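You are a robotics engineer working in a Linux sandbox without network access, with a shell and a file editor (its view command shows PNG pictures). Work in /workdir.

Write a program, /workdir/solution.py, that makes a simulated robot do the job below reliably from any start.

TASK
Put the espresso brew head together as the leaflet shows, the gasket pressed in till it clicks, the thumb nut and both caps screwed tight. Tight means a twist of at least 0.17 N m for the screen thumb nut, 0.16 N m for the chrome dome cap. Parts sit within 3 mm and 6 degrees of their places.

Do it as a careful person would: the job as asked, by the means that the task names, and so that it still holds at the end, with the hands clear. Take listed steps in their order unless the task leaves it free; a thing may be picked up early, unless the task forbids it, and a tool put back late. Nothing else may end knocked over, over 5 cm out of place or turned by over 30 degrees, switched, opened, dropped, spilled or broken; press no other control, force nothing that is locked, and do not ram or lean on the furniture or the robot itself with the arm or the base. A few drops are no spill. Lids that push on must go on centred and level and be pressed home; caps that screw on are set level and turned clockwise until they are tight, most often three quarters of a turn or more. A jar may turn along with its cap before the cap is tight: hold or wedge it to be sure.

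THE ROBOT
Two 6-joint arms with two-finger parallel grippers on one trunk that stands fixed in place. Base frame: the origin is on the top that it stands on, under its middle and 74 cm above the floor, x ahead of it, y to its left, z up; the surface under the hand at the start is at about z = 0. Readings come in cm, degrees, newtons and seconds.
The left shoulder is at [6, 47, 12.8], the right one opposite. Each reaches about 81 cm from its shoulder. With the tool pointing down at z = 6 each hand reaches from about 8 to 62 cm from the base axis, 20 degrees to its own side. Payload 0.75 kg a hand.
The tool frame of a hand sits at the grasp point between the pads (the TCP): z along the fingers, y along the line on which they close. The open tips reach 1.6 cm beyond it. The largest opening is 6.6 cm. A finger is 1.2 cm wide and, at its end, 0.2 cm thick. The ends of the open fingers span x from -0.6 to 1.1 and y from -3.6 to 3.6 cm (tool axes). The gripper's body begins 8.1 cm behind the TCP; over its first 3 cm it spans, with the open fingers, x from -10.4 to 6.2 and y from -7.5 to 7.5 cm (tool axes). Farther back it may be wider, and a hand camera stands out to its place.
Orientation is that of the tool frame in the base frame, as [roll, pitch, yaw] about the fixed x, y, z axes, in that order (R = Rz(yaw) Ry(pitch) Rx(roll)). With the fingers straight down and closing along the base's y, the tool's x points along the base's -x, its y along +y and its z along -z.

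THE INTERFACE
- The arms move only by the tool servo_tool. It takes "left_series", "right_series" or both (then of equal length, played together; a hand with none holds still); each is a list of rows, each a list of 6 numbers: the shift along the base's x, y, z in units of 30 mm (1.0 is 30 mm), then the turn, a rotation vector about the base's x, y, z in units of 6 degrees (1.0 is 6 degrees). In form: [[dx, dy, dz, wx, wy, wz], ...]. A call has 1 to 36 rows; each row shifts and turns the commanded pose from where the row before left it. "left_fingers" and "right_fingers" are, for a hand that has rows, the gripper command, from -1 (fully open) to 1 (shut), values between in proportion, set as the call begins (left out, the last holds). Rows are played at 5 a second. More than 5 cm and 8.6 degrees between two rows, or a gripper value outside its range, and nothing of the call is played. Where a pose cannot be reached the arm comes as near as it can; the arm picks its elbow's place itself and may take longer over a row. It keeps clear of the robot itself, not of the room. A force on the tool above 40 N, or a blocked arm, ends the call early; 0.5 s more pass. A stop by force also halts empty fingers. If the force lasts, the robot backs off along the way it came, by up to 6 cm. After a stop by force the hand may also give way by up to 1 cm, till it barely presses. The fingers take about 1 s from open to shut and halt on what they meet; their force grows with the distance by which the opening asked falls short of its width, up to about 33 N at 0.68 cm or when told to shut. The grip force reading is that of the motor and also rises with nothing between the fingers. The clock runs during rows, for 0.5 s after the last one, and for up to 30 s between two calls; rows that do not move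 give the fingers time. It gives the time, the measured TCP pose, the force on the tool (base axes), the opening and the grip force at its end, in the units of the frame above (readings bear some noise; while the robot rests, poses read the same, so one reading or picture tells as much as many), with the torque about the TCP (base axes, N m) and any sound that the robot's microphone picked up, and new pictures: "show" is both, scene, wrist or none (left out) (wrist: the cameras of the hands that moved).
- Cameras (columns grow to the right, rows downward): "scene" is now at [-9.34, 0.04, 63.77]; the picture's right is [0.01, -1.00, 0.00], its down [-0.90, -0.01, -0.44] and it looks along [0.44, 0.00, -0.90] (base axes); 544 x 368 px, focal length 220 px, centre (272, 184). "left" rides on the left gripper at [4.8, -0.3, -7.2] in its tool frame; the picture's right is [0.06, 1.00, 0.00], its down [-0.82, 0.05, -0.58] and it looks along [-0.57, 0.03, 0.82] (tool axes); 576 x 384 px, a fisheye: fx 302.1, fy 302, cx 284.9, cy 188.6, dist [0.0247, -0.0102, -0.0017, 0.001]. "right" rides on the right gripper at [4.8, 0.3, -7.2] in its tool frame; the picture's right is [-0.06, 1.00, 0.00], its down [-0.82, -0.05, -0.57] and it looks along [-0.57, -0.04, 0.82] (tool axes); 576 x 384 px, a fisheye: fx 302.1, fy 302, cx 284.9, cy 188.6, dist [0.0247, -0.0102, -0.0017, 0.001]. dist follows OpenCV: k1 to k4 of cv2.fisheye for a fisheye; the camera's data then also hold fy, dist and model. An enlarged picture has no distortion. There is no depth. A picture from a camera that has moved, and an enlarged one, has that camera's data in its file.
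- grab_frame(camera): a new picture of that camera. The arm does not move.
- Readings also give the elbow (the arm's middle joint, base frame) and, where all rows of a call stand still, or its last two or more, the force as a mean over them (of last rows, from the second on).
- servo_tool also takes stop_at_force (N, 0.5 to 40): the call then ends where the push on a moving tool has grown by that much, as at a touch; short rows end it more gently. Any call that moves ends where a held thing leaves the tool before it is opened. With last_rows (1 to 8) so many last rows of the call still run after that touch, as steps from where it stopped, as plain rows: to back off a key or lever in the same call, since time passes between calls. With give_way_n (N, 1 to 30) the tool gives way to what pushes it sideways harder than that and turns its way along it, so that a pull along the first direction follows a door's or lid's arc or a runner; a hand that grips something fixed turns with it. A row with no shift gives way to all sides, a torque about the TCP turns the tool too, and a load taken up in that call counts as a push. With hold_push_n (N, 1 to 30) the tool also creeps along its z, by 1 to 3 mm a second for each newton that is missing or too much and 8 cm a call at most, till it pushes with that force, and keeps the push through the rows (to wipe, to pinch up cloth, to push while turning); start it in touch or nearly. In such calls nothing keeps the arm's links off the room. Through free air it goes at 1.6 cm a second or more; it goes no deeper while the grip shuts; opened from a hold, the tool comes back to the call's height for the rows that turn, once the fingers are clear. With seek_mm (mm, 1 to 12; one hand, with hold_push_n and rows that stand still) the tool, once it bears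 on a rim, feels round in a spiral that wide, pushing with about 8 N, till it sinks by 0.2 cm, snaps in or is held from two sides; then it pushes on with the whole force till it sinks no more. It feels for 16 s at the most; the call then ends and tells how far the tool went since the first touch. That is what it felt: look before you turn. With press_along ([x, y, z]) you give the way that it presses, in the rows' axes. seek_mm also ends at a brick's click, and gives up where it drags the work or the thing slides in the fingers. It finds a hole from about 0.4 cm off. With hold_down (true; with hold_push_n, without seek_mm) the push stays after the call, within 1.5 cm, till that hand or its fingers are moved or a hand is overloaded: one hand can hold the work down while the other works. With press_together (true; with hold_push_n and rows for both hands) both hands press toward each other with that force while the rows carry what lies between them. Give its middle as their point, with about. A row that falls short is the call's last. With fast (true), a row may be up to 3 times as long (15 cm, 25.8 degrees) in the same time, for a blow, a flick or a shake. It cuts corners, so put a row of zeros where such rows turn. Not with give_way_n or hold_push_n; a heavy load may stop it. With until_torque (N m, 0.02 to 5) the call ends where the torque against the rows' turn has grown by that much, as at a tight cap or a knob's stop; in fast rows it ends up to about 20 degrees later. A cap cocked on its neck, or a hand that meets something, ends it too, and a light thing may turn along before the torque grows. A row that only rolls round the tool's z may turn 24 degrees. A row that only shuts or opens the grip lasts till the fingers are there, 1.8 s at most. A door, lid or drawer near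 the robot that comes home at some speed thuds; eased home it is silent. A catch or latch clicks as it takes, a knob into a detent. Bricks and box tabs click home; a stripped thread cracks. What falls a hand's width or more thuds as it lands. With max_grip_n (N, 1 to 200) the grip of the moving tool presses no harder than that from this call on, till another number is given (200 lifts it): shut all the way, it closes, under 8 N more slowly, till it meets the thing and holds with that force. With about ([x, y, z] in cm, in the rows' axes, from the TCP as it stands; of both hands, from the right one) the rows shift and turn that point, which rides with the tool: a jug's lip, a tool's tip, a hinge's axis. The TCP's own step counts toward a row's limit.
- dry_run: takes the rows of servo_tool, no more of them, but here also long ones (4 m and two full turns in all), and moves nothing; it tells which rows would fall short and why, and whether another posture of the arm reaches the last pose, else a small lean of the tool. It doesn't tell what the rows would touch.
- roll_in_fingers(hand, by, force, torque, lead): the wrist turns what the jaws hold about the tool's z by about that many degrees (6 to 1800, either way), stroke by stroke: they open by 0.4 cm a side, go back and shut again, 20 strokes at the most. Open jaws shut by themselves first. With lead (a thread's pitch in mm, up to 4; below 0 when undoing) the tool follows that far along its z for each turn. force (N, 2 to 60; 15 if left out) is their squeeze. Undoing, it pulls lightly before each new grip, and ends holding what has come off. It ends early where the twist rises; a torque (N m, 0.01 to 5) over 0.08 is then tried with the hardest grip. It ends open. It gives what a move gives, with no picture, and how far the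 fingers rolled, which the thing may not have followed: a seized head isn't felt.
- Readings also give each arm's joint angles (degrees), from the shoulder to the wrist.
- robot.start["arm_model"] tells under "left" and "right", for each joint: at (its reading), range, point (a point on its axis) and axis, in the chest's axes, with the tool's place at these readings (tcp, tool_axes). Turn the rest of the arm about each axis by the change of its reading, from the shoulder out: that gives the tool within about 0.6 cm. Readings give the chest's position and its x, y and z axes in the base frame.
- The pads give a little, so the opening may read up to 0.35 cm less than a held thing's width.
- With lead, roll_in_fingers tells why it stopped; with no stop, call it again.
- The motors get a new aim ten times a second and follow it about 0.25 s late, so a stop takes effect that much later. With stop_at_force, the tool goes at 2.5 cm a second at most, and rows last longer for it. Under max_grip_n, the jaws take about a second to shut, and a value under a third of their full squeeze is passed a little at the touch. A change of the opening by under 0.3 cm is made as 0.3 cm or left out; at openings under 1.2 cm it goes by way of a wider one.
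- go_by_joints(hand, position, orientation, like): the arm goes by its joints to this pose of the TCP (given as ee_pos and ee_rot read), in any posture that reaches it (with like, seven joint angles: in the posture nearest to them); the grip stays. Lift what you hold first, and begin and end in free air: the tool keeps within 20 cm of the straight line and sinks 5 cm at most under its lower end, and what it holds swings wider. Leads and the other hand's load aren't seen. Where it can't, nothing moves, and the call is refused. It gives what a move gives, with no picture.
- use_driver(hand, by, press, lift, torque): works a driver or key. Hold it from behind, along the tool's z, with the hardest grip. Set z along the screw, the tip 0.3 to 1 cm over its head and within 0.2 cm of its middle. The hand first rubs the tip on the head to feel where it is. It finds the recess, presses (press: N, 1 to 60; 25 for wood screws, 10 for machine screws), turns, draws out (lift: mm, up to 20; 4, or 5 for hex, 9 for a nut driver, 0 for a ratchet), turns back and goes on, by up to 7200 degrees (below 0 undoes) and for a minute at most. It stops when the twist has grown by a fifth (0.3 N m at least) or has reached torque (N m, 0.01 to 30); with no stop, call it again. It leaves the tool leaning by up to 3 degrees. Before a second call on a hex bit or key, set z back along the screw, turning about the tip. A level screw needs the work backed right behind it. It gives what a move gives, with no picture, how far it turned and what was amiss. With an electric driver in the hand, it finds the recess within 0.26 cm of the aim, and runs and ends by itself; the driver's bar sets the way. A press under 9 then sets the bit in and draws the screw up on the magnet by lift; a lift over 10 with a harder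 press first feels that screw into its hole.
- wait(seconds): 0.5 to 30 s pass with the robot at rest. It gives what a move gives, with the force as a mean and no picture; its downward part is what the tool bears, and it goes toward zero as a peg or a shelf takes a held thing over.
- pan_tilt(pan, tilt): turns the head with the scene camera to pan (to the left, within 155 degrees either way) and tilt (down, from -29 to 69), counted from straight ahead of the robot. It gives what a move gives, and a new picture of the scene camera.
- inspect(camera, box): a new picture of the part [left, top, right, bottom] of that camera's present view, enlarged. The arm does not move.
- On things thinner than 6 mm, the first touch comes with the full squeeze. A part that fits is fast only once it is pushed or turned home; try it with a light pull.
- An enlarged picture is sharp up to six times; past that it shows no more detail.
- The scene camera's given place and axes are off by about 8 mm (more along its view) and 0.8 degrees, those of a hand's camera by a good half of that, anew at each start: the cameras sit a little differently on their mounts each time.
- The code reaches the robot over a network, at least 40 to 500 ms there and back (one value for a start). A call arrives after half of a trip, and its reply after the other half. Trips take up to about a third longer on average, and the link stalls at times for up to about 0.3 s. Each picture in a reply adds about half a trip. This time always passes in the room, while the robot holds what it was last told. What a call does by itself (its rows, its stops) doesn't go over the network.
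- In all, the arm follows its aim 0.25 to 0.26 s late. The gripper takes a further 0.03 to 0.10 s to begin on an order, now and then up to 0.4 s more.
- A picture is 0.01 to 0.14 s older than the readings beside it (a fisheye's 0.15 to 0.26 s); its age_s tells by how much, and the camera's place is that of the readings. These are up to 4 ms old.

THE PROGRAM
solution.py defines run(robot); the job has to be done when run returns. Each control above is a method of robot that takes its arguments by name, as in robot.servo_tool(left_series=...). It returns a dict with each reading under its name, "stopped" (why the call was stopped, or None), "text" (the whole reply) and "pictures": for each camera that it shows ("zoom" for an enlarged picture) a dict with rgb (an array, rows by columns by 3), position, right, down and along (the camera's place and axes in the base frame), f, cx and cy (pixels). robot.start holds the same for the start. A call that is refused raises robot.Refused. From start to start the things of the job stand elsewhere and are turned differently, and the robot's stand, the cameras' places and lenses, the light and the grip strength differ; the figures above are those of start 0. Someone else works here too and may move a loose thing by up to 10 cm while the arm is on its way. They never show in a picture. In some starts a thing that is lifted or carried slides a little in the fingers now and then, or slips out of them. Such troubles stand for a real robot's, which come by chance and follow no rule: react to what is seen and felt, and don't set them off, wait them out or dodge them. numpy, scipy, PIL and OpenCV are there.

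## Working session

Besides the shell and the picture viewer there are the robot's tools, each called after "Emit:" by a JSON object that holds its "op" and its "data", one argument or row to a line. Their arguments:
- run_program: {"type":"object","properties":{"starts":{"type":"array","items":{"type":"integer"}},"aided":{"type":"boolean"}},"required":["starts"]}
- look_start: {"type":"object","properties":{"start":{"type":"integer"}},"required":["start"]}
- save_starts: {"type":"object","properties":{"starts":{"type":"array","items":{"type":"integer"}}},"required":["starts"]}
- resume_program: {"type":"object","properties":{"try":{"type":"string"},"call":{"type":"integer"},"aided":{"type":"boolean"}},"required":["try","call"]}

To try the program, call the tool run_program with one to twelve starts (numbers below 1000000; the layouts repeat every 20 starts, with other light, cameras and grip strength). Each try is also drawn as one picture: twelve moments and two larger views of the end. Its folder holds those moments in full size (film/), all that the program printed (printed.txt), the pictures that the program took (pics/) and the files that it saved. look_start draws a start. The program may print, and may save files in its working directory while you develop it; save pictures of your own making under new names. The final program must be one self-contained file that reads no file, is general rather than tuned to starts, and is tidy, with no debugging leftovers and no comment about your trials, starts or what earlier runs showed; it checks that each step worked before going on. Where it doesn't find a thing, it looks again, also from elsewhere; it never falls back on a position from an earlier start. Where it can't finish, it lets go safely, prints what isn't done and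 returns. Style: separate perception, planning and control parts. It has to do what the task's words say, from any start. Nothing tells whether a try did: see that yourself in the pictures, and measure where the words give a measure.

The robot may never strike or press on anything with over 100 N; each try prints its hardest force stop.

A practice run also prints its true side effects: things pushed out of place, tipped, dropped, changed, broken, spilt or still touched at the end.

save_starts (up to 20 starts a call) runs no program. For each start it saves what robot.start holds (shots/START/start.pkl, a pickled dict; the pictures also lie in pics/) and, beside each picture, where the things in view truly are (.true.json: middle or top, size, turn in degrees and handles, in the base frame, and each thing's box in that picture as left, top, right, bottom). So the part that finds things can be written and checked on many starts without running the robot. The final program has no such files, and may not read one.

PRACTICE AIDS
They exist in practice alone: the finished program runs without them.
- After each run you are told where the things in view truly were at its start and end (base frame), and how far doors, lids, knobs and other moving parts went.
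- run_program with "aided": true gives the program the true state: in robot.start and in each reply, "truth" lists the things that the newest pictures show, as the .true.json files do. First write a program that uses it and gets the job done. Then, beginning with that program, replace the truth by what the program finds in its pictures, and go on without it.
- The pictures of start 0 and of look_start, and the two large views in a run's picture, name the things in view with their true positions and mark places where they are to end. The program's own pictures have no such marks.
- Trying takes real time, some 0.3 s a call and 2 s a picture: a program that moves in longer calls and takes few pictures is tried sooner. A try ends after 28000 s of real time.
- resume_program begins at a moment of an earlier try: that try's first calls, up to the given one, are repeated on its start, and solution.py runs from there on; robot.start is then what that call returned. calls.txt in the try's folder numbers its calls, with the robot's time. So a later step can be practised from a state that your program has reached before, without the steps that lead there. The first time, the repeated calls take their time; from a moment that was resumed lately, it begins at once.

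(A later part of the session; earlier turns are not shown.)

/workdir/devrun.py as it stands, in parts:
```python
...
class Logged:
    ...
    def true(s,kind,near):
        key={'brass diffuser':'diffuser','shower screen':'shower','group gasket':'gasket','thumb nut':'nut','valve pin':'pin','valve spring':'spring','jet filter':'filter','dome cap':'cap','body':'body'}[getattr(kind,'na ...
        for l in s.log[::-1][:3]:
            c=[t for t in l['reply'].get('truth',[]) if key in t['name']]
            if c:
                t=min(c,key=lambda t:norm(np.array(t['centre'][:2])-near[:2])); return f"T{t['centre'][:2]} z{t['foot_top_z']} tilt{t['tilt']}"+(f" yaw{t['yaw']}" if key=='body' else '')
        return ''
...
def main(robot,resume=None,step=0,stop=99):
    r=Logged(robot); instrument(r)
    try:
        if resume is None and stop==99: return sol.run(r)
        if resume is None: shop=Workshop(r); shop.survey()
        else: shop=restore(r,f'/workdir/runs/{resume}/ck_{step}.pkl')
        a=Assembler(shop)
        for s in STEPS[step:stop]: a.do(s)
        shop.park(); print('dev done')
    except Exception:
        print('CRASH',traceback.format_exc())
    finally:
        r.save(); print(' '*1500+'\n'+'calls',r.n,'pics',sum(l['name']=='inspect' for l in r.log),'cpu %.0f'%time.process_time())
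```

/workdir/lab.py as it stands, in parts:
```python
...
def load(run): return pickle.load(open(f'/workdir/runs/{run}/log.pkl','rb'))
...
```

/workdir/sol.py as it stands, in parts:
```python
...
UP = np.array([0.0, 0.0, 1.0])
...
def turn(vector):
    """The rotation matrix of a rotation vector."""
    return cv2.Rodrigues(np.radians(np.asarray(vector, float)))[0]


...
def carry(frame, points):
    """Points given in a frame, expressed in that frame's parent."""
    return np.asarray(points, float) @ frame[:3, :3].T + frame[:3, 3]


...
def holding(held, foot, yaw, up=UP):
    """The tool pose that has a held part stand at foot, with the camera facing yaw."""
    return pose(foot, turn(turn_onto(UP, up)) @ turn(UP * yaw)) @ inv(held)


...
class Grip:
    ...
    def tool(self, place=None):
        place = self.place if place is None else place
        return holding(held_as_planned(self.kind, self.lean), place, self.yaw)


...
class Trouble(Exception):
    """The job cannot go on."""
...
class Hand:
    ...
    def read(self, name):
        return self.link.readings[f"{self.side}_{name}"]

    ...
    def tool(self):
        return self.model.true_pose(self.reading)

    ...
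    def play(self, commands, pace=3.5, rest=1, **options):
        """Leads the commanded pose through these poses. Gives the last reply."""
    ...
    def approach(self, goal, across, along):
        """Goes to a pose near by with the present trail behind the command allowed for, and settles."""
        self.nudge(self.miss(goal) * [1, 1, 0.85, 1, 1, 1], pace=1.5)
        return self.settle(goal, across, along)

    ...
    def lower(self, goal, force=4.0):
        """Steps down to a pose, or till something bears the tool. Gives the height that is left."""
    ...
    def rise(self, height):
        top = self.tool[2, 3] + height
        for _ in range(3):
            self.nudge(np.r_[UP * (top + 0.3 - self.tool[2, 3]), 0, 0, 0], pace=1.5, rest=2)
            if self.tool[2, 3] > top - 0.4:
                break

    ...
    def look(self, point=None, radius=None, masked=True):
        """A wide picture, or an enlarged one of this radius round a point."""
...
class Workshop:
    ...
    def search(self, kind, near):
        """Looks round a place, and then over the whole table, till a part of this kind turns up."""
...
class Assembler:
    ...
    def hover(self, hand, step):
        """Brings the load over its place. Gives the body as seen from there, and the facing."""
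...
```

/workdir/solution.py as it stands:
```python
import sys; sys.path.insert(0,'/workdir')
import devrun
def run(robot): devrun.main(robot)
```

Emit:
{"op": "run_program", "data": {
  "starts": [1,4,5,9,10,15,17,18,0,3],
  "aided": true
}}

```text
start 1: the program ran to its end; ended at 1193 s after 611 calls; force stops 0; side effects: none; picture: runs/033_start1/film.png
truly, at the start (base frame, cm): brew head body middle [28.9, -9.1, 4.1], turned -23.0 degrees; brass diffuser middle [12.6, 12.3, 0.8], turned 28.0 degrees; shower screen middle [43.8, 7.7, 0.6], turned 149.0 degrees; brass valve pin middle [10.8, -33.9, 2.0], turned 17.0 degrees; valve spring middle [42.9, -23.8, 1.2], turned 167.0 degrees; blue jet filter middle [6.4, -11.6, 2.0], turned -175.0 degrees; group gasket middle [28.5, 30.6, 0.8], turned 39.0 degrees; screen thumb nut middle [29.9, 17.2, 0.7], turned -101.0 degrees; chrome dome cap middle [16.8, -25.2, 1.7], turned 174.0 degrees; chrome dome cap middle [27.9, -24.3, 1.7], turned -143.0 degrees; leaflet middle [59.9, -18.3, 13.3], turned -95.0 degrees
truly, at the end (base frame, cm): brew head body middle [28.6, -9.5, 4.1], turned -21.0 degrees; brass diffuser middle [23.5, -7.5, 6.0], turned -18.0 degrees; shower screen middle [23.5, -7.5, 6.4], turned 155.0 degrees; valve spring middle [30.7, -10.2, 7.8], turned 129.0 degrees; group gasket middle [23.5, -7.5, 6.0], turned 32.0 degrees; screen thumb nut middle [23.5, -7.5, 7.7], turned -107.0 degrees; chrome dome cap middle [30.7, -10.3, 8.3], turned 163.0 degrees; chrome dome cap middle [36.1, -12.4, 8.3], turned -5.0 degrees
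 twist 0.06 F [-2.8, -3.9, 3.9] gap 3.08
  556 onbody 0.77 [ 0.03  0.08 -0.12] at 7.04 tilt 1.3 T[36.1, -12.3] z[7.0, 10.3] tilt0
  561 stroke 272/273 right False twist 0.05 F [1.8, 2.0, 0.0] gap 3.04
  566 onbody 0.78 [ 0.05 -0.1  -0.12] at 6.92 tilt 0.7 T[36.1, -12.3] z[6.9, 10.2] tilt0
  573 stroke 273/273 right False twist 0.05 F [0.3, 0.6, 5.9] gap 3.04
  579 onbody 0.77 [ 0.03  0.02 -0.12] at 6.80 tilt 0.7 T[36.1, -12.3] z[6.8, 10.1] tilt0
  584 stroke 272/273 right False twist 0.02 F [0.9, 1.6, -0.1] gap 3.04
  589 onbody 0.76 [-0.02 -0.01 -0.13] at 6.69 tilt 0.9 T[36.1, -12.4] z[6.7, 10.0] tilt0
  595 stroke 101/273 right True twist -0.17 F [0.4, 0.6, 3.9] gap 3.04
  604 tighten 0.38 target 0.30 [0.08, 0.15, 0.24, 0.25, 0.29, 0.32, 0.3, 0.38, 0.5] gap 3.04
  608 body NONE [0.98 0.54] [90, 786] T[28.6, -9.5] z[0.0, 8.1] tilt0 yaw-21.0
  609 onbody 0.72 [ 0.04 -0.05 -0.14] at 6.60 tilt 0.7 T[36.1, -12.4] z[6.6, 9.9] tilt0
The brew head is put together.
                                                                                                                                                                                                                                                                                                                                                                                                                                                                                                                                                                                                                                                                                                                                                                                                                                                                                                                                                                                                                                                                                                                                                                                                                                                                                                                                                                                                                                                                                   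                                                                         
calls 611 pics 108 cpu 73

start 4: the program ran to its end; ended at 989 s after 594 calls; force stops 0; side effects: none; picture: runs/033_start4/film.png
truly, at the start (base frame, cm): brew head body middle [28.8, -11.0, 4.1], turned -90.0 degrees; brass diffuser middle [38.2, 23.7, 0.8], turned -8.0 degrees; shower screen middle [22.6, 23.8, 0.6], turned -63.0 degrees; brass valve pin middle [48.0, -33.7, 2.0], turned 158.0 degrees; valve spring middle [41.9, -30.5, 1.2], turned 25.0 degrees; blue jet filter middle [12.0, -26.2, 2.0], turned 121.0 degrees; group gasket middle [27.3, 11.8, 0.8], turned 114.0 degrees; screen thumb nut middle [10.8, -0.5, 0.7], turned -118.0 degrees; chrome dome cap middle [40.7, -9.0, 1.7], turned 116.0 degrees; chrome dome cap middle [35.8, -40.5, 1.7], turned -115.0 degrees; leaflet middle [58.9, -4.4, 13.3], turned -103.0 degrees
truly, at the end (base frame, cm): brew head body middle [28.7, -11.1, 4.1], turned -89.0 degrees; brass diffuser middle [28.6, -5.5, 6.0], turned -38.0 degrees; shower screen middle [28.6, -5.6, 6.4], turned -58.0 degrees; brass valve pin middle [28.7, -13.3, 7.0], turned -89.0 degrees; valve spring middle [28.7, -13.3, 7.8], turned 174.0 degrees; group gasket middle [28.6, -5.6, 6.0], turned -176.0 degrees; screen thumb nut middle [28.6, -5.6, 7.7], turned -155.0 degrees; chrome dome cap middle [28.8, -19.1, 8.3], turned 122.0 degrees; chrome dome cap middle [28.7, -13.3, 8.3], turned -66.0 degrees
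ap 3.04
  543 onbody 0.73 [-0.06  0.09 -0.18] at 7.04 tilt 1.1 T[28.8, -19.1] z[7.0, 10.3] tilt0
  548 stroke 272/273 right False twist 0.04 F [1.2, 1.0, 3.8] gap 3.04
  554 onbody 0.72 [ 0.09  0.04 -0.16] at 6.92 tilt 0.5 T[28.8, -19.1] z[6.9, 10.2] tilt0
  559 stroke 272/273 right False twist 0.02 F [-0.2, -0.6, 4.3] gap 3.04
  564 onbody 0.79 [-0.01  0.12 -0.1 ] at 6.80 tilt 1.5 T[28.8, -19.1] z[6.8, 10.1] tilt0
  570 stroke 272/273 right False twist 0.04 F [-1.0, 2.5, 0.3] gap 3.04
  575 onbody 0.78 [ 0.05  0.09 -0.12] at 6.69 tilt 1.2 T[28.8, -19.1] z[6.7, 10.0] tilt0
  580 stroke 96/273 right True twist -0.17 F [-0.7, -1.4, 0.9] gap 3.04
  587 tighten 0.31 target 0.29 [0.16, 0.19, 0.23, 0.25, 0.25, 0.34, 0.31] gap 3.04
  591 body [0.87 0.69] [128, 1254] [ 29.03 -10.78  -0.04] yaw -88.7 tilt 0.1 T[28.7, -11.1] z[0.0, 8.1] tilt0 yaw-89.0
  592 onbody 0.74 [ 0.03  0.03 -0.05] at 6.60 tilt 1.0 T[28.8, -19.1] z[6.6, 9.9] tilt0
The brew head is put together.
                                                                                                                                                                                                                                                                                                                                                                                                                                                                                                                                                                                                                                                                                                                                                                                                                                                                                                                                                                                                                                                                                                                                                                                                                                                                                                                                                                                                                                                                                   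                                                                         
calls 594 pics 105 cpu 70

start 5: the program ran to its end; ended at 855 s after 552 calls; force stops 0; side effects: none; picture: runs/033_start5/film.png
truly, at the start (base frame, cm): brew head body middle [42.4, 0.9, 4.1], turned -91.0 degrees; brass diffuser middle [38.2, 29.3, 0.8], turned 82.0 degrees; shower screen middle [20.1, 35.2, 0.6], turned -149.0 degrees; brass valve pin middle [39.0, -36.6, 2.0], turned 63.0 degrees; valve spring middle [12.5, -35.9, 1.2], turned -20.0 degrees; blue jet filter middle [22.4, -16.1, 2.0], turned -85.0 degrees; group gasket middle [23.8, 21.1, 0.8], turned 71.0 degrees; screen thumb nut middle [59.9, 15.8, 0.7], turned -101.0 degrees; chrome dome cap middle [26.7, -10.2, 1.7], turned 116.0 degrees; chrome dome cap middle [44.1, -17.4, 1.7], turned 5.0 degrees; leaflet middle [66.4, -12.3, 13.3], turned -75.0 degrees
truly, at the end (base frame, cm): brew head body middle [42.3, 0.9, 4.1], turned -91.0 degrees; brass diffuser middle [42.4, 6.4, 6.0], turned 61.0 degrees; shower screen middle [42.4, 6.4, 6.4], turned -122.0 degrees; brass valve pin middle [42.4, -1.3, 7.0], turned 97.0 degrees; blue jet filter middle [42.3, -7.1, 7.0], turned -100.0 degrees; group gasket middle [42.4, 6.4, 6.0], turned 109.0 degrees; screen thumb nut middle [42.4, 6.4, 7.7], turned -148.0 degrees; chrome dome cap middle [10.7, -16.4, 1.7], turned 94.0 degrees; chrome dome cap middle [42.3, -1.3, 8.6], turned 86.0 degrees
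14.8] tilt2
  515 body [0.99 0.84] [80, 593] [42.41  0.96 -0.05] yaw -90.3 tilt 0.2 T[42.3, 0.9] z[0.0, 8.1] tilt0 yaw-91.0
  524 lowered left 0.30 miss [0.02 0.07] push 4.6
  526 stroke 48/49 right False twist -0.01 F [-2.5, -2.2, 12.2] gap 3.04
  530 onbody 0.66 [ 0.04  0.01 -0.13] at 7.08 tilt 1.3 T[42.3, -1.3] z[7.0, 10.3] tilt0
  533 stroke 104/105 right False twist 0.08 F [-2.2, -4.0, -4.4] gap 3.04
  537 onbody 0.76 [ 0.09  0.06 -0.18] at 7.03 tilt 1.1 T[42.3, -1.3] z[7.0, 10.3] tilt0
  545 stroke 104/105 right False twist 0.10 F [-2.6, -3.4, -3.7] gap 3.12
  549 onbody 0.74 [ 0.05  0.01 -0.18] at 6.99 tilt 0.9 T[42.3, -1.3] z[7.0, 10.3] tilt0
   !! call 550 play<nudge<approach<regrip ['right hand out of reach, approached as far as the arm can: row 3 (row 3: joint 3 at its end (1 is at the shoulder); short by 1.1 cm and 1.0 degrees)']
Stopped at 'cap on the middle port': the arm does not get there.
Not done: cap on the middle port; cap on the end port
                                                                                                                                                                                                                                                                                                                                                                                                                                                                                                                                                                                                                                                                                                                                                                                                                                                                                                                                                                                                                                                                                                                                                                                                                                                                                                                                                                                                                                                                                   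                                                                         
calls 552 pics 101 cpu 65

start 9: the program ran to its end; ended at 1023 s after 647 calls; force stops 0; side effects: none; picture: runs/033_start9/film.png
truly, at the start (base frame, cm): brew head body middle [33.2, 1.8, 4.1], turned 2.0 degrees; brass diffuser middle [17.2, 21.2, 0.8], turned -33.0 degrees; shower screen middle [25.2, 25.4, 0.6], turned -83.0 degrees; brass valve pin middle [28.5, -9.4, 2.0], turned 37.0 degrees; valve spring middle [42.0, -10.3, 1.2], turned 39.0 degrees; blue jet filter middle [40.9, -32.7, 2.0], turned 130.0 degrees; group gasket middle [13.6, 1.3, 0.8], turned -156.0 degrees; screen thumb nut middle [39.7, 22.5, 0.7], turned -98.0 degrees; chrome dome cap middle [30.1, -31.4, 1.7], turned -54.0 degrees; chrome dome cap middle [45.9, -20.4, 1.7], turned -36.0 degrees; leaflet middle [61.5, 5.6, 13.3], turned -95.0 degrees
truly, at the end (base frame, cm): brew head body middle [33.1, 2.1, 4.1], turned 1.0 degrees; brass diffuser middle [27.6, 2.0, 6.0], turned -31.0 degrees; shower screen middle [27.6, 2.0, 6.4], turned -71.0 degrees; brass valve pin middle [35.3, 2.2, 7.0], turned 37.0 degrees; valve spring middle [35.3, 2.1, 7.8], turned 32.0 degrees; blue jet filter middle [41.0, 2.3, 7.0], turned -148.0 degrees; group gasket middle [27.6, 2.0, 6.0], turned -85.0 degrees; screen thumb nut middle [27.6, 2.0, 7.7], turned -83.0 degrees; chrome dome cap middle [35.3, 2.2, 8.3], turned 19.0 degrees; chrome dome cap middle [41.1, 2.3, 8.6], turned -175.0 degrees
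0.1] foot [41.31  1.85 11.19] T[41.2, 2.2] z[11.3, 14.6] tilt1
  616 body [1.   0.75] [69, 629] [33.22  1.8  -0.05] yaw 0.3 tilt 0.2 T[33.1, 2.1] z[0.0, 8.1] tilt0 yaw1.0
  630 lowered left 0.30 miss [ 0.02 -0.06] push -3.3
  632 stroke 90/91 left False twist 0.07 F [-6.7, 8.0, 3.8] gap 3.04
  636 onbody 0.79 [ 0.08 -0.02 -0.11] at 7.06 tilt 0.4 T[41.1, 2.1] z[7.0, 10.3] tilt0
  640 stroke 167/168 left False twist 0.06 F [1.4, -0.1, 0.8] gap 3.12
   !! call 643 play<follow<regrip<screw ['left hand out of reach, approached as far as the arm can: row 10 (row 10: the arm is stretched; short by 0.2 cm and 3.0 degrees)']
  644 onbody 0.79 [0.05 0.03 0.13] at 6.99 tilt 1.1 T[41.1, 2.3] z[7.0, 10.3] tilt0
   !! call 645 play<nudge<approach<regrip ['left hand out of reach, approached as far as the arm can: row 4 (row 4: the arm is stretched; short by 0.2 cm and 4.0 degrees)']
Stopped at 'cap on the end port': the arm does not get there.
Not done: cap on the end port
                                                                                                                                                                                                                                                                                                                                                                                                                                                                                                                                                                                                                                                                                                                                                                                                                                                                                                                                                                                                                                                                                                                                                                                                                                                                                                                                                                                                                                                                                   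                                                                         
calls 647 pics 119 cpu 76

start 10: the program ran to its end; ended at 1242 s after 681 calls; force stops 0; side effects: none; picture: runs/033_start10/film.png
truly, at the start (base frame, cm): brew head body middle [22.6, 2.8, 4.1], turned -103.0 degrees; brass diffuser middle [22.6, 26.2, 0.8], turned -162.0 degrees; shower screen middle [15.1, 24.4, 0.6], turned -108.0 degrees; brass valve pin middle [28.7, -34.2, 2.0], turned 132.0 degrees; valve spring middle [27.6, -24.9, 1.2], turned -178.0 degrees; blue jet filter middle [32.8, -15.2, 2.0], turned 18.0 degrees; group gasket middle [41.6, 39.8, 0.8], turned -68.0 degrees; screen thumb nut middle [45.3, -2.4, 0.7], turned 58.0 degrees; chrome dome cap middle [42.7, -36.9, 1.7], turned 42.0 degrees; chrome dome cap middle [5.6, -21.8, 1.7], turned 85.0 degrees; leaflet middle [60.9, 9.5, 13.3], turned -86.0 degrees
truly, at the end (base frame, cm): brew head body middle [22.4, 3.2, 4.1], turned -102.0 degrees; brass diffuser middle [23.5, 8.6, 6.0], turned -173.0 degrees; shower screen middle [23.5, 8.6, 6.4], turned -104.0 degrees; brass valve pin middle [21.9, 1.0, 7.0], turned 174.0 degrees; valve spring middle [21.9, 1.0, 7.8], turned -143.0 degrees; blue jet filter middle [20.8, -4.7, 7.0], turned 39.0 degrees; group gasket middle [23.5, 8.6, 6.0], turned -122.0 degrees; screen thumb nut middle [23.5, 8.6, 7.7], turned 32.0 degrees; chrome dome cap middle [21.9, 1.0, 8.3], turned 91.0 degrees; chrome dome cap middle [20.8, -4.6, 8.3], turned 155.0 degrees
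3.3, 5.1] gap 3.04
  628 onbody 0.65 [-0.19  0.08 -0.09] at 7.03 tilt 1.1 T[20.8, -4.6] z[7.0, 10.3] tilt0
  634 stroke 272/273 right False twist 0.06 F [0.4, 3.8, 3.3] gap 3.04
  640 onbody 0.78 [-0.02  0.09 -0.12] at 6.92 tilt 0.9 T[20.8, -4.6] z[6.9, 10.2] tilt0
  645 stroke 272/273 right False twist 0.00 F [2.1, 1.7, 1.8] gap 3.04
  650 onbody 0.82 [-0.04  0.04 -0.12] at 6.80 tilt 0.4 T[20.8, -4.6] z[6.8, 10.1] tilt0
  656 stroke 272/273 right False twist 0.04 F [0.0, 1.7, 4.3] gap 3.04
  662 onbody 0.75 [ 0.11  0.16 -0.15] at 6.69 tilt 0.3 T[20.8, -4.6] z[6.7, 10.0] tilt0
  667 stroke 83/273 right True twist -0.17 F [-1.7, -2.1, -0.1] gap 3.04
  674 tighten 0.31 target 0.29 [0.17, 0.15, 0.21, 0.23, 0.27, 0.32, 0.31] gap 3.04
  678 body [0.94 0.58] [122, 825] [22.52  3.3  -0.07] yaw -101.5 tilt 0.3 T[22.4, 3.2] z[0.0, 8.1] tilt0 yaw-102.0
  679 onbody 0.78 [-0.   -0.03 -0.11] at 6.60 tilt 0.6 T[20.8, -4.6] z[6.6, 9.9] tilt0
The brew head is put together.
                                                                                                                                                                                                                                                                                                                                                                                                                                                                                                                                                                                                                                                                                                                                                                                                                                                                                                                                                                                                                                                                                                                                                                                                                                                                                                                                                                                                                                                                                   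                                                                         
calls 681 pics 122 cpu 85

start 15: the program ran to its end; ended at 648 s after 406 calls; force stops 0; side effects: none; picture: runs/033_start15/film.png
truly, at the start (base frame, cm): brew head body middle [21.9, -4.3, 4.1], turned -125.0 degrees; brass diffuser middle [43.9, -0.3, 0.8], turned -84.0 degrees; shower screen middle [31.0, 31.5, 0.6], turned 75.0 degrees; brass valve pin middle [30.8, -37.2, 2.0], turned -66.0 degrees; valve spring middle [47.2, -9.8, 1.2], turned 58.0 degrees; blue jet filter middle [37.2, -25.9, 2.0], turned 45.0 degrees; group gasket middle [44.3, 15.6, 0.8], turned 147.0 degrees; screen thumb nut middle [24.8, 21.5, 0.7], turned 96.0 degrees; chrome dome cap middle [48.0, -28.7, 1.7], turned -147.0 degrees; chrome dome cap middle [38.4, -34.8, 1.7], turned -9.0 degrees; leaflet middle [63.1, -2.5, 13.3], turned -82.0 degrees
truly, at the end (base frame, cm): brew head body middle [21.9, -4.3, 4.1], turned -125.0 degrees; brass diffuser middle [25.0, 0.2, 6.0], turned -102.0 degrees; shower screen middle [25.0, 0.3, 6.4], turned 38.0 degrees; brass valve pin middle [30.8, -37.2, 2.0], turned -66.0 degrees; valve spring middle [47.2, -9.8, 1.2], turned 58.0 degrees; blue jet filter middle [37.2, -25.9, 2.0], turned 45.0 degrees; group gasket middle [25.0, 0.3, 6.0], turned 41.0 degrees; screen thumb nut middle [25.0, 0.3, 7.7], turned 65.0 degrees; chrome dome cap middle [48.0, -28.7, 1.7], turned -147.0 degrees; chrome dome cap middle [38.4, -34.8, 1.7], turned -9.0 degrees

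  322 stroke 272/273 left False twist 0.01 F [2.0, -4.7, 1.9] gap 2.17
  328 onbody 0.72 [ 0.    0.03 -0.06] at 7.09 tilt 0.9 T[25.0, 0.2] z[7.1, 8.5] tilt0
  333 stroke 272/273 left False twist 0.06 F [0.3, -0.7, 3.3] gap 2.29
  338 onbody 0.72 [-0.03  0.05 -0.06] at 7.02 tilt 0.5 T[25.0, 0.3] z[7.0, 8.4] tilt0
  346 stroke 98/273 left True twist -0.16 F [0.1, 1.8, 1.1] gap 2.2
  353 tighten 0.31 target 0.29 [0.15, 0.17, 0.2, 0.22, 0.22, 0.3, 0.31] gap 2.2
  357 body [1.   0.77] [82, 865] [21.85 -4.19  0.05] yaw -125.1 tilt 0.1 T[21.9, -4.3] z[0.0, 8.1] tilt0 yaw-125.0
  358 onbody 0.75 [-0.01 -0.02 -0.09] at 7.00 tilt 0.3 T[25.0, 0.3] z[7.0, 8.4] tilt0
== CK 4 call 358 t 572.5 cpu 33
STEP 4 pin into the middle port
  358 SEARCH valve pin [24.96  0.35 13.44]
Stopped at 'pin into the middle port': no valve pin was found within reach.
Not done: pin into the middle port; spring over the pin; filter into the end port; cap on the middle port; cap on the end port
                                                                                                                                                                                                                                                                                                                                                                                                                                                                                                                                                                                                                                                                                                                                                                                                                                                                                                                                                                                                                                                                                                                                                                                                                                                                                                                                                                                                                                                                                   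                                                                         
calls 406 pics 74 cpu 36

start 17: the program ran to its end; ended at 1091 s after 576 calls; force stops 0; side effects: none; picture: runs/033_start17/film.png
truly, at the start (base frame, cm): brew head body middle [25.6, 3.2, 4.1], turned -29.0 degrees; brass diffuser middle [7.0, 17.6, 0.8], turned -66.0 degrees; shower screen middle [29.0, 20.6, 0.6], turned 105.0 degrees; brass valve pin middle [26.4, -15.6, 2.0], turned 80.0 degrees; valve spring middle [31.8, -22.8, 1.2], turned -41.0 degrees; blue jet filter middle [19.1, -44.9, 2.0], turned -31.0 degrees; group gasket middle [46.4, 32.9, 0.8], turned -62.0 degrees; screen thumb nut middle [9.5, 27.4, 0.7], turned 6.0 degrees; chrome dome cap middle [43.1, -27.4, 1.7], turned -158.0 degrees; chrome dome cap middle [36.2, -18.0, 1.7], turned -14.0 degrees; leaflet middle [56.9, 2.2, 13.3], turned -102.0 degrees
truly, at the end (base frame, cm): brew head body middle [25.5, 3.0, 4.1], turned -30.0 degrees; brass diffuser middle [20.8, 5.7, 6.0], turned -49.0 degrees; shower screen middle [20.7, 5.8, 6.4], turned 114.0 degrees; brass valve pin middle [27.4, 1.9, 7.0], turned 90.0 degrees; valve spring middle [27.5, 2.0, 7.8], turned -47.0 degrees; group gasket middle [20.7, 5.8, 6.0], turned -128.0 degrees; screen thumb nut middle [20.7, 5.8, 7.7], turned -13.0 degrees; chrome dome cap middle [27.4, 1.9, 8.3], turned 172.0 degrees; chrome dome cap middle [32.4, -1.0, 8.3], turned -23.0 degrees
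 right False twist 0.01 F [-4.1, -6.4, 4.8] gap 3.11
  525 onbody 0.71 [-0.02  0.08 -0.1 ] at 7.03 tilt 1.4 T[32.6, -0.7] z[7.0, 10.3] tilt0
  528 stroke 272/273 right False twist 0.07 F [1.5, 2.4, 0.8] gap 3.1
  533 onbody 0.76 [-0.04  0.03 -0.1 ] at 6.92 tilt 1.2 T[32.5, -0.9] z[6.9, 10.2] tilt0
  540 stroke 272/273 right False twist 0.10 F [2.1, 3.2, -1.0] gap 3.11
  545 onbody 0.77 [ 0.04 -0.   -0.11] at 6.80 tilt 0.9 T[32.5, -0.9] z[6.8, 10.1] tilt0
  550 stroke 273/273 right False twist 0.05 F [1.3, 2.2, 3.1] gap 3.1
  555 onbody 0.76 [-0.06  0.01 -0.11] at 6.69 tilt 0.9 T[32.4, -1.0] z[6.7, 10.0] tilt0
  562 stroke 96/273 right True twist -0.14 F [-3.1, -3.7, -0.2] gap 3.06
  570 tighten 0.31 target 0.30 [0.1, 0.15, 0.17, 0.21, 0.24, 0.3, 0.31, 0.34] gap 3.04
  573 body NONE [0.95 0.52] [98, 666] T[25.5, 3.0] z[0.0, 8.1] tilt0 yaw-30.0
  574 onbody 0.71 [ 0.02  0.03 -0.07] at 6.60 tilt 0.8 T[32.4, -1.0] z[6.6, 9.9] tilt0
The brew head is put together.
                                                                                                                                                                                                                                                                                                                                                                                                                                                                                                                                                                                                                                                                                                                                                                                                                                                                                                                                                                                                                                                                                                                                                                                                                                                                                                                                                                                                                                                                                   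                                                                         
calls 576 pics 105 cpu 68

start 18: the program ran to its end; ended at 1610 s after 876 calls; force stops 0; side effects: none; picture: runs/033_start18/film.png
truly, at the start (base frame, cm): brew head body middle [36.2, 7.8, 4.1], turned 118.0 degrees; brass diffuser middle [9.8, 29.4, 0.8], turned -13.0 degrees; shower screen middle [17.9, 36.6, 0.6], turned 64.0 degrees; brass valve pin middle [45.3, -19.6, 2.0], turned 152.0 degrees; valve spring middle [20.4, -34.3, 1.2], turned -55.0 degrees; blue jet filter middle [43.5, -14.8, 2.0], turned -159.0 degrees; group gasket middle [20.5, 26.6, 0.8], turned -109.0 degrees; screen thumb nut middle [41.0, 31.1, 0.7], turned -8.0 degrees; chrome dome cap middle [37.6, -20.3, 1.7], turned 168.0 degrees; chrome dome cap middle [14.4, -17.4, 1.7], turned -142.0 degrees; leaflet middle [67.6, 7.4, 13.3], turned -90.0 degrees
truly, at the end (base frame, cm): 
 -33.75   5.38]
 836 take right dome cap [ 50.02 -33.82   0.  ] RELAY twist 15 lean 0 cost 4.2
  841 part 0.29 SETBACK 
cap on the middle port: the dome cap is not where it was seen
  841 SEARCH dome cap [ 50.17 -33.71   8.6 ]
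 846 take right dome cap [ 49.87 -33.85   0.  ] RELAY twist 15 lean 0 cost 4.2
  851 part 0.42 [ 49.94 -33.81   0.16] 
  854 part 0.28 SETBACK 
cap on the middle port: the dome cap is not where it was seen
  854 SEARCH dome cap [ 49.97 -33.82   5.4 ]
 859 take right dome cap [ 50.03 -33.77   0.  ] RELAY twist 0 lean 12 cost 6.4
  864 part 0.33 SETBACK 
cap on the middle port: the dome cap is not where it was seen
  864 SEARCH dome cap [ 49.95 -34.25   8.58]
 869 take right dome cap [ 49.82 -33.85   0.  ] RELAY twist 0 lean 12 cost 6.4
  874 part 0.32 SETBACK 
cap on the middle port: the dome cap is not where it was seen
Stopped at 'cap on the middle port': too many attempts failed.
Not done: cap on the middle port; cap on the end port
                                                                                                                                                                                                                                                                                                                                                                                                                                                                                                                                                                                                                                                                                                                                                                                                                                                                                                                                                                                                                                                                                                                                                                                                                                                                                                                                                                                                                                                                                                                                                            
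calls 876 pics 162 cpu 136

start 0: the program ran to its end; ended at 1366 s after 800 calls; force stops 0; side effects: none; picture: runs/033_start0/film.png
truly, at the start (base frame, cm): brew head body middle [20.9, 5.8, 4.1], turned -103.0 degrees; brass diffuser middle [26.0, 27.3, 0.8], turned -55.0 degrees; shower screen middle [1.2, 27.9, 0.6], turned -77.0 degrees; brass valve pin middle [32.6, -4.3, 2.0], turned 72.0 degrees; valve spring middle [36.5, -27.5, 1.2], turned 90.0 degrees; blue jet filter middle [23.2, -25.7, 2.0], turned 155.0 degrees; group gasket middle [35.5, 37.5, 0.8], turned -24.0 degrees; screen thumb nut middle [7.7, 6.9, 0.7], turned 90.0 degrees; chrome dome cap middle [30.9, -24.3, 1.7], turned -39.0 degrees; chrome dome cap middle [11.4, -16.0, 1.7], turned 17.0 degrees; leaflet middle [51.6, 5.0, 13.3], turned -101.0 degrees
truly, at the end (base frame, cm): brew head body middle [20.9, 5.8, 4.1], turned -103.0 degrees; brass diffuser middle [22.1, 11.2, 6.0], turned -76.0 degrees; shower screen middle [22.1, 11.2, 6.4], turned -49.0 degrees; brass valve pin middle [20.4, 3.7, 7.0], turned 28.0 degrees; valve spring middle [20.4, 3.6, 7.8], turned 134.0 degrees; blue jet filter middle [19.1, -2.0, 7.0], turned 178.0 degrees; group gasket middle [22.1, 11.2, 6.0], turned -75.0 degrees; screen thumb nut middle [22.1, 11.2, 7.7], turned 110.0 degrees; chrome dome cap middle [20.4, 3.7, 8.3], turned 4.0 degrees; chrome dome cap middle [19.1, -2.0, 8.3], turned -141.0 degrees
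4] gap 3.12
  740 onbody 0.68 [-0.17  0.02 -0.05] at 7.03 tilt 1.3 T[19.1, -2.0] z[7.0, 10.3] tilt0
  745 stroke 272/273 right False twist 0.05 F [0.9, 4.1, -0.4] gap 3.07
  751 onbody 0.75 [ 0.09  0.17 -0.11] at 6.92 tilt 0.8 T[19.1, -2.0] z[6.9, 10.2] tilt0
  759 stroke 272/273 right False twist 0.09 F [0.6, 0.5, 2.9] gap 3.04
  765 onbody 0.75 [-0.04  0.05 -0.1 ] at 6.80 tilt 0.4 T[19.1, -2.0] z[6.8, 10.1] tilt0
  772 stroke 272/273 right False twist 0.08 F [0.5, 1.8, 0.1] gap 3.04
  778 onbody 0.80 [-0.04  0.07 -0.09] at 6.69 tilt 0.4 T[19.1, -2.0] z[6.7, 10.0] tilt0
  785 stroke 81/273 right True twist -0.16 F [-0.7, -1.8, -1.9] gap 3.04
  793 tighten 0.33 target 0.30 [0.18, 0.21, 0.26, 0.28, 0.27, 0.28, 0.33, 0.37] gap 3.04
  797 body [0.93 0.63] [122, 838] [20.94  5.6  -0.06] yaw -103.3 tilt 0.2 T[20.9, 5.8] z[0.0, 8.1] tilt0 yaw-103.0
  798 onbody 0.78 [-0.02  0.02 -0.09] at 6.60 tilt 0.4 T[19.1, -2.0] z[6.6, 9.9] tilt0
The brew head is put together.
                                                                                                                                                                                                                                                                                                                                                                                                                                                                                                                                                                                                                                                                                                                                                                                                                                                                                                                                                                                                                                                                                                                                                                                                                                                                                                                                                                                                                                                                                   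                                                                         
calls 800 pics 134 cpu 90

start 3: the program ran to its end; ended at 1297 s after 737 calls; force stops 0; side effects: none; picture: runs/033_start3/film.png
truly, at the start (base frame, cm): brew head body middle [23.5, -1.2, 4.1], turned 24.0 degrees; brass diffuser middle [44.9, 22.2, 0.8], turned -90.0 degrees; shower screen middle [23.0, 29.9, 0.6], turned -40.0 degrees; brass valve pin middle [47.9, -28.8, 2.0], turned -157.0 degrees; valve spring middle [41.2, -19.4, 1.2], turned -130.0 degrees; blue jet filter middle [47.6, -10.7, 2.0], turned -165.0 degrees; group gasket middle [35.8, 28.6, 0.8], turned -96.0 degrees; screen thumb nut middle [37.1, 17.3, 0.7], turned 180.0 degrees; chrome dome cap middle [30.1, -39.8, 1.7], turned -47.0 degrees; chrome dome cap middle [19.7, -21.8, 1.7], turned 76.0 degrees; leaflet middle [63.3, -9.9, 13.3], turned -91.0 degrees
truly, at the end (base frame, cm): brew head body middle [23.1, -0.5, 4.1], turned 22.0 degrees; brass diffuser middle [18.0, -2.6, 6.0], turned -138.0 degrees; shower screen middle [18.0, -2.6, 6.4], turned -54.0 degrees; brass valve pin middle [25.1, 0.3, 7.0], turned 128.0 degrees; valve spring middle [25.1, 0.3, 7.8], turned -101.0 degrees; blue jet filter middle [30.5, 2.5, 7.0], turned 114.0 degrees; group gasket middle [18.0, -2.6, 6.0], turned -146.0 degrees; screen thumb nut middle [18.0, -2.6, 7.7], turned 155.0 degrees; chrome dome cap middle [30.5, 2.5, 8.3], turned 2.0 degrees; chrome dome cap middle [25.2, 0.3, 8.3], turned 92.0 degrees
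w 20.9 tilt 0.9 T[23.2, -0.8] z[0.0, 8.1] tilt0 yaw21.0
  682 onbody 0.81 [-0.05 -0.02 -0.1 ] at 7.04 tilt 1.0 T[30.6, 2.1] z[7.0, 10.3] tilt0
  691 stroke 272/273 left False twist 0.02 F [-0.8, -0.7, -4.7] gap 3.09
  697 onbody 0.75 [-0.14  0.08 -0.09] at 6.92 tilt 0.9 T[30.6, 2.1] z[6.9, 10.2] tilt0
  700 stroke 272/273 left False twist 0.03 F [1.3, -1.3, 3.6] gap 3.09
  705 onbody 0.77 [-0.03  0.01 -0.09] at 6.80 tilt 0.7 T[30.6, 2.4] z[6.8, 10.1] tilt0
  711 stroke 272/273 left False twist 0.07 F [1.1, -1.3, 2.1] gap 3.12
  717 onbody 0.77 [-0.19  0.04 -0.11] at 6.69 tilt 0.3 T[30.6, 2.4] z[6.7, 10.0] tilt0
  722 stroke 101/273 left True twist -0.15 F [-0.5, 2.0, 5.0] gap 3.06
  730 tighten 0.29 target 0.29 [0.1, 0.17, 0.25, 0.23, 0.32, 0.27, 0.32, 0.31] gap 3.04
  734 body NONE [0.97 0.54] [95, 711] T[23.1, -0.5] z[0.0, 8.1] tilt0 yaw22.0
  735 onbody 0.72 [-0.11  0.17 -0.08] at 6.60 tilt 0.7 T[30.5, 2.5] z[6.6, 9.9] tilt0
The brew head is put together.
                                                                                                                                                                                                                                                                                                                                                                                                                                                                                                                                                                                                                                                                                                                                                                                                                                                                                                                                                                                                                                                                                                                                                                                                                                                                                                                                                                                                                                                                                   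                                                                         
calls 737 pics 123 cpu 76
```

```bash
cd /workdir; sed -i "s/' '\*1500/' '*2600/" devrun.py; cat > rep.py <<'E'
import sys,glob,re
pat=re.compile(r'^(?!  \d+ (part|load|body|onbody|lowered|stroke|pressed|tighten)| \d+ take|== CK|STEP|calls|\s*$)|SETBACK|RELAY|NONE|None|LOST')
for d in sorted(sum((glob.glob(f'runs/{a.replace("_","_start") if "_" in a else a+"_*"}') for a in sys.argv[1:]),[])):
    L=open(d+'/printed.txt').read().split('\n'); print('##',d[5:],' '.join(re.search(r'tighten (\S+)',l)[1] for l in L if ' tighten ' in l and '!!' not in l), '| lowered',' '.join(re.search(r'left (\S+)',l)[1] for l in L if 'lowered' in l))
    k=0;st=''
    for l in L:
        if l.startswith('STEP'): st=l.split()[1]
        if pat.search(l) and not l.startswith('The brew'):
            k+=1
            if k<=14: print(' ',st,re.sub(r'\s+',' ',l).replace('; the commanded pose is now the measured one','')[:150])
    if k>14: print('  ...',k)
E
python3 rep.py 033
```

```text
## 033_start0 0.31 0.32 0.33 | lowered -0.11 0.98 1.12 1.16 0.91 1.08 0.98 0.54 0.95 0.86 1.14 -0.08 -0.02 0.51 0.66 0.75 0.84 0.33 0.01 -0.12 -0.25 0.31 0.31
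  1 screen on the stud: it would not go in
  1  206 PUT DOWN left [ 8.69 19.39 6.01]
  2  !! call 324 play<nudge<step_down<press ['heard: snap']
  5 DOUBT: it does not sit in its place
## 033_start1 0.30 0.46 0.38 | lowered -0.13 0.00 -0.21 0.54 0.31 -0.15 0.33 -0.03 0.35 0.31
  1  !! call 128 play<nudge<rise<let_go ['left hand out of reach, approached as far as the arm can: row 3 (row 3: the arm is stretched; short by 0.8 cm an
  2  147 body NONE [0.73 0.42] [102, 226] T[28.8, -9.2] z[0.0, 8.1] tilt0 yaw-23.0
  2  !! call 185 play<nudge<step_down<press ['heard: snap']
  8  608 body NONE [0.98 0.54] [90, 786] T[28.6, -9.5] z[0.0, 8.1] tilt0 yaw-21.0
## 033_start10 0.31 0.35 0.31 | lowered -0.19 0.99 0.96 1.17 -0.07 -0.05 0.51 0.32 0.35 0.04 2.40 0.60 -0.10 0.37 0.22
  2  !! call 213 play<nudge<step_down<press ['heard: snap']
  3  227 part 0.00 SETBACK T[42.9, -11.7] z[0.0, 1.4] tilt0
  3 thumb nut on the stud: the thumb nut is not where it was seen
  3  227 SEARCH thumb nut [45.35 -2.47 3.32]
  3  232 take right thumb nut [ 43.1 -11.6 0. ] RELAY twist 15 lean 0 cost 4.2
  3  258 PUT DOWN right [36.93 0.98 6.13]
## 033_start15 0.31 | lowered 0.01 1.03 1.07 1.11 -0.10 -0.30 0.51 0.35
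  2  !! call 226 play<nudge<step_down<press ['heard: snap']
  4  358 SEARCH valve pin [24.96 0.35 13.44]
  4 Stopped at 'pin into the middle port': no valve pin was found within reach.
  4 Not done: pin into the middle port; spring over the pin; filter into the end port; cap on the middle port; cap on the end port
## 033_start17 0.30 0.40 0.31 | lowered -0.19 -0.23 0.01 0.52 0.32 -0.04 -0.14 -0.04 0.36 0.30
  2  !! call 162 play<nudge<step_down<press ['heard: snap']
  7  !! call 486 play<set_gap<let_go<do ["right hand out of reach, approached as far as the arm can: row 1 (row 1: the arm can't take that pose from this 
  8  573 body NONE [0.95 0.52] [98, 666] T[25.5, 3.0] z[0.0, 8.1] tilt0 yaw-30.0
## 033_start18 0.30 | lowered -0.17 0.98 1.03 0.93 0.47 1.10 0.93 0.52 -0.06 0.63 -0.38 0.52 0.38 0.48 -0.03 0.70 0.40 0.43 -0.00 0.49
    !! call 4 play<follow<survey<run ['right hand out of reach, approached as far as the arm can: row 2 (row 2: joint 5 at its end (1 is at the shoulder)
  1 screen on the stud: the shower screen is not where it was seen
  1  103 SEARCH shower screen [17.34 36.37 8.74]
  1 screen on the stud: it would not go in
  1  221 PUT DOWN left [22.84 1.32 6.27]
  2  !! call 326 play<nudge<step_down<press ['heard: snap']
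  4  480 take right valve pin [ 44.79 -19.54 0. ] RELAY twist 0 lean 0 cost 4.0
  4  510 PUT DOWN right [18.9 -0.81 8.79]
  5  557 take right valve spring [ 19.84 -34.57 0. ] RELAY twist 15 lean 0 cost 4.2
  5  583 PUT DOWN right [19. -1.06 7.6 ]
  6  623 take right jet filter [ 42.91 -14.79 0. ] RELAY twist 0 lean 0 cost 4.0
  6  652 PUT DOWN right [18.99 -0.95 8.76]
  7  700 take right dome cap [ 37.25 -20.33 0. ] RELAY twist 0 lean 0 cost 4.0
  7  !! call 719 play<follow<travel<put_down ['stopped in row 7 (right hand): the held thing left the tool']
  ... 56
## 033_start3 0.36 0.29 0.29 | lowered -0.04 0.88 0.83 0.87 0.67 0.61 0.72 0.72 0.01 -0.38 0.53 0.23 0.02 -0.05 -0.07 0.29 0.32
  1 screen on the stud: it would not go in
  1  209 PUT DOWN left [15.49 11.57 6.4 ]
  2  !! call 294 play<nudge<step_down<press ['heard: snap']
  8  734 body NONE [0.97 0.54] [95, 711] T[23.1, -0.5] z[0.0, 8.1] tilt0 yaw22.0
## 033_start4 0.29 0.30 0.31 | lowered -0.05 -0.16 0.20 0.51 0.31 -0.10 -0.12 -0.24 0.26 0.26
  1  !! call 117 play<nudge<rise<let_go ['left hand out of reach, approached as far as the arm can: row 3 (row 3: the arm is stretched; short by 1.4 cm an
  2  !! call 173 play<nudge<step_down<press ['heard: snap']
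  5 DOUBT: it does not sit in its place
## 033_start5 0.29 | lowered 0.01 0.82 -0.05 0.02 0.54 0.52 0.21 -0.22 0.10 -0.03 0.30
  2  !! call 200 play<nudge<step_down<press ['heard: snap']
  3  204 take left thumb nut [59.93 16.02 0. ] RELAY twist 15 lean 12 cost 9.1
  3  229 PUT DOWN left [50.47 25.17 6.32]
  7  !! call 498 play<follow<travel<hover ['heard: thud', 'stopped in row 8 (right hand): the held thing left the tool']
  7 cap on the middle port: the dome cap has gone astray
  7  !! call 550 play<nudge<approach<regrip ['right hand out of reach, approached as far as the arm can: row 3 (row 3: joint 3 at its end (1 is at the sho
  7 Stopped at 'cap on the middle port': the arm does not get there.
  7 Not done: cap on the middle port; cap on the end port
## 033_start9 0.30 0.32 | lowered -0.20 -0.08 -0.28 0.50 0.29 -0.14 0.04 0.52 0.48 -0.28 0.30 0.56 0.30
  2  !! call 170 play<nudge<step_down<press ['heard: snap']
  5 DOUBT: it does not sit in its place
  6  376 take right jet filter [ 40.48 -33. 0. ] RELAY twist 0 lean 0 cost 6.0
  6  402 PUT DOWN right [14.87 -9.14 8.39]
  6 filter into the end port: the hand found no good place over the brew head
  6  434 PUT DOWN left [12.87 11.15 8.66]
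  7  482 body NONE [0.49 0.77] [72, 1057] T[33.1, 2.1] z[0.0, 8.1] tilt0 yaw1.0
  7  !! call 501 play<nudge<rise<let_go ['right hand out of reach, approached as far as the arm can: row 3 (row 3: the arm is stretched; short by 1.1 cm a
  7  !! call 502 play<nudge<rise<let_go ['right hand out of reach, approached as far as the arm can: row 2 (row 2: the arm is stretched; short by 0.9 cm a
  7  !! call 503 play<nudge<rise<let_go ['right hand out of reach, approached as far as the arm can: row 1 (row 1: the arm is stretched; short by 0.7 cm a
  8  570 take right dome cap [ 45.5 -20.78 0. ] RELAY twist -45 lean 0 cost 7.4
  8  596 PUT DOWN right [12.86 -9.5 6.84]
  8  !! call 643 play<follow<regrip<screw ['left hand out of reach, approached as far as the arm can: row 10 (row 10: the arm is stretched; short by 0.2 c
  8  !! call 645 play<nudge<approach<regrip ['left hand out of reach, approached as far as the arm can: row 4 (row 4: the arm is stretched; short by 0.2 c
  ... 16
```

```bash
cd /workdir; grep -h "CK 1 " runs/033_start{0,3,18}/printed.txt; sed -n '/STEP 1/,/STEP 2/p' runs/033_start0/printed.txt | cut -c1-170 | head -24; for s in 0 1 3 4 5 9 10 17 18; do sed -n '/STEP 5/,/STEP 6/p' runs/033_start$s/printed.txt | grep onbody; done
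cat > x2.py <<'E'
import devrun,sol
from sol import *
def main(robot):
    def insert(self,hand,step):
        r=hand.link.robot
        body,yaw=self.hover(hand,step)
        for k,(ahead,aside) in enumerate([(0,0),(0.1,0),(-0.1,0),(0,0.1),(0,-0.1),(0.25,0),(0,-0.25),(0,0),(-0.2,0.15)]):
            body,yaw=self.hover(hand,step)
            shift=turn(UP*yaw)@[ahead,aside,0]
            start,goal=(holding(hand.load.pose,carry(body,step.foot(z))+shift,yaw,body[:3,2]) for z in (step.entry+0.6,step.let_go))
            hand.approach(start,0.05,0.25)
            left=hand.lower(goal)
            if left>0.3:
                t0=hand.link.readings['time_s']
                rep=hand.play([],rest=2,hold_push_n=4,seek_mm=3)
                hand.command=hand.reading
                foot=carry(inv(body),(hand.tool@hand.load.pose)[:3,3])-step.site
                print('SEEK',(ahead,aside),'dt %.1f'%(rep['time_s']-t0),'foot',turn(-UP*yaw)@body[:3,:3]@foot,rep['stopped'])
            hand.look(carry(body,step.foot(7)),3.5); print('   TRUE',r.true(step.kind,carry(body,step.site)),r.true('body',body[:3,3]))
            hand.rise(3)
        raise Trouble('end')
    Assembler.insert=insert
    devrun.main(robot,'033_start0',1,2)
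E
cat > solution.py <<'E'
import sys; sys.path.insert(0,'/workdir')
import x2
def run(robot): x2.main(robot)
E
```

```text
== CK 1 call 93 t 147.8 cpu 13
== CK 1 call 96 t 152.8 cpu 12
== CK 1 call 98 t 178.1 cpu 12
STEP 1 screen on the stud
 94 take left shower screen [ 1.44 27.68  0.  ]  twist 0 lean 0 cost 0.0
  99 part 0.82 [ 1.51 27.81 -0.16] T[1.2, 27.9] z[0.0, 1.2] tilt0
  102 part 0.84 [ 1.51 27.94 -0.1 ] T[1.2, 27.9] z[0.0, 1.2] tilt0
  106 load 0.73 gap 4.39 top [0.24 0.01 0.81] axis [1.4 0.5] foot [ 1.51 27.97 -0.1 ] T[1.1, 27.9] z[0.0, 1.2] tilt0
  109 load 0.77 gap 4.39 top [0.23 0.01 0.8 ] axis [-0.2  0.8] foot [22.27 11.   11.31] T[22.2, 11.1] z[11.3, 12.6] tilt1
  110 body [0.98 0.78] [105, 330] [20.98  5.66  0.02] yaw -103.4 tilt 0.3 T[20.9, 5.8] z[0.0, 8.1] tilt0 yaw-103.0
  121 lowered left 0.98 miss [-0.04  0.05] push 2.1
  125 load 0.54 gap 4.39 top [0.25 0.01 0.75] axis [-4.9  0.6] foot [22.22 11.42  9.94] T[22.2, 11.5] z[9.6, 11.6] tilt8
  126 body [0.99 0.76] [105, 293] [20.97  5.7  -0.01] yaw -103.4 tilt 0.2 T[20.9, 5.8] z[0.0, 8.1] tilt0 yaw-103.0
  135 lowered left 1.12 miss [-0.03  0.07] push 6.1
  139 load 0.58 gap 4.39 top [0.22 0.02 0.71] axis [-8.9  1.2] foot [22.14 11.37  9.8 ] T[22.1, 11.4] z[9.6, 11.4] tilt7
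  140 body [0.97 0.8 ] [105, 323] [20.93  5.72 -0.05] yaw -103.4 tilt 0.2 T[20.9, 5.8] z[0.0, 8.1] tilt0 yaw-103.0
  148 lowered left 1.16 miss [-0.03  0.06] push 6.1
  152 load 0.40 gap 4.39 top [0.26 0.04 0.71] axis [-11.2   2.2] foot [22.09 11.48  9.77] T[22.1, 11.5] z[9.5, 11.4] tilt7
  153 body [0.96 0.86] [106, 327] [20.92  5.75 -0.01] yaw -103.4 tilt 0.4 T[20.9, 5.8] z[0.0, 8.1] tilt0 yaw-103.0
  165 lowered left 0.91 miss [-0.03  0.07] push 3.7
  169 load 0.38 gap 4.37 top [0.26 0.03 0.66] axis [-13.5   2. ] foot [22.22 11.46  9.9 ] T[22.2, 11.5] z[9.6, 11.6] tilt8
  170 body [0.97 0.79] [100, 319] [20.93  5.73 -0.01] yaw -103.4 tilt 0.4 T[20.9, 5.8] z[0.0, 8.1] tilt0 yaw-103.0
  178 lowered left 1.08 miss [-0.01  0.09] push 4.6
  182 load 0.39 gap 4.37 top [0.25 0.03 0.66] axis [-14.1   2.5] foot [22.1  11.43  9.89] T[22.1, 11.5] z[9.7, 11.5] tilt6
  183 body [0.95 0.8 ] [96, 329] [20.92  5.74 -0.01] yaw -103.4 tilt 0.4 T[20.9, 5.8] z[0.0, 8.1] tilt0 yaw-103.0
  190 lowered left 0.98 miss [-0.07  0.04] push 5.3
screen on the stud: it would not go in
  573 onbody 0.68 [ 0.3  -0.02  0.27] at 6.60 tilt 0.7 T[20.4, 3.6] z[6.6, 9.0] tilt0
  392 onbody 0.67 [ 0.05 -0.04  0.07] at 6.60 tilt 0.3 T[30.7, -10.2] z[6.6, 9.0] tilt0
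  516 onbody 0.70 [-0.04 -0.08 -0.1 ] at 6.60 tilt 0.2 T[25.2, 0.0] z[6.6, 9.0] tilt0
  378 onbody 0.63 [ 0.17 -0.14  0.28] at 6.60 tilt 0.4 T[28.7, -13.3] z[6.6, 9.0] tilt0
  447 onbody 0.66 [-0.02 -0.03 -0.09] at 6.60 tilt 0.4 T[42.4, -1.3] z[6.6, 9.0] tilt0
  375 onbody 0.66 [-0.13 -0.25  0.23] at 6.60 tilt 0.3 T[35.3, 2.1] z[6.6, 9.0] tilt0
  470 onbody 0.65 [ 0.26 -0.06  0.13] at 6.60 tilt 0.6 T[21.9, 1.0] z[6.6, 9.0] tilt0
  370 onbody 0.67 [ 0.05  0.03 -0.11] at 6.60 tilt 0.5 T[27.5, 2.2] z[6.6, 9.0] tilt0
  620 onbody 0.64 [0.16 0.   0.12] at 6.60 tilt 0.4 T[35.2, 9.8] z[6.6, 9.0] tilt0
```

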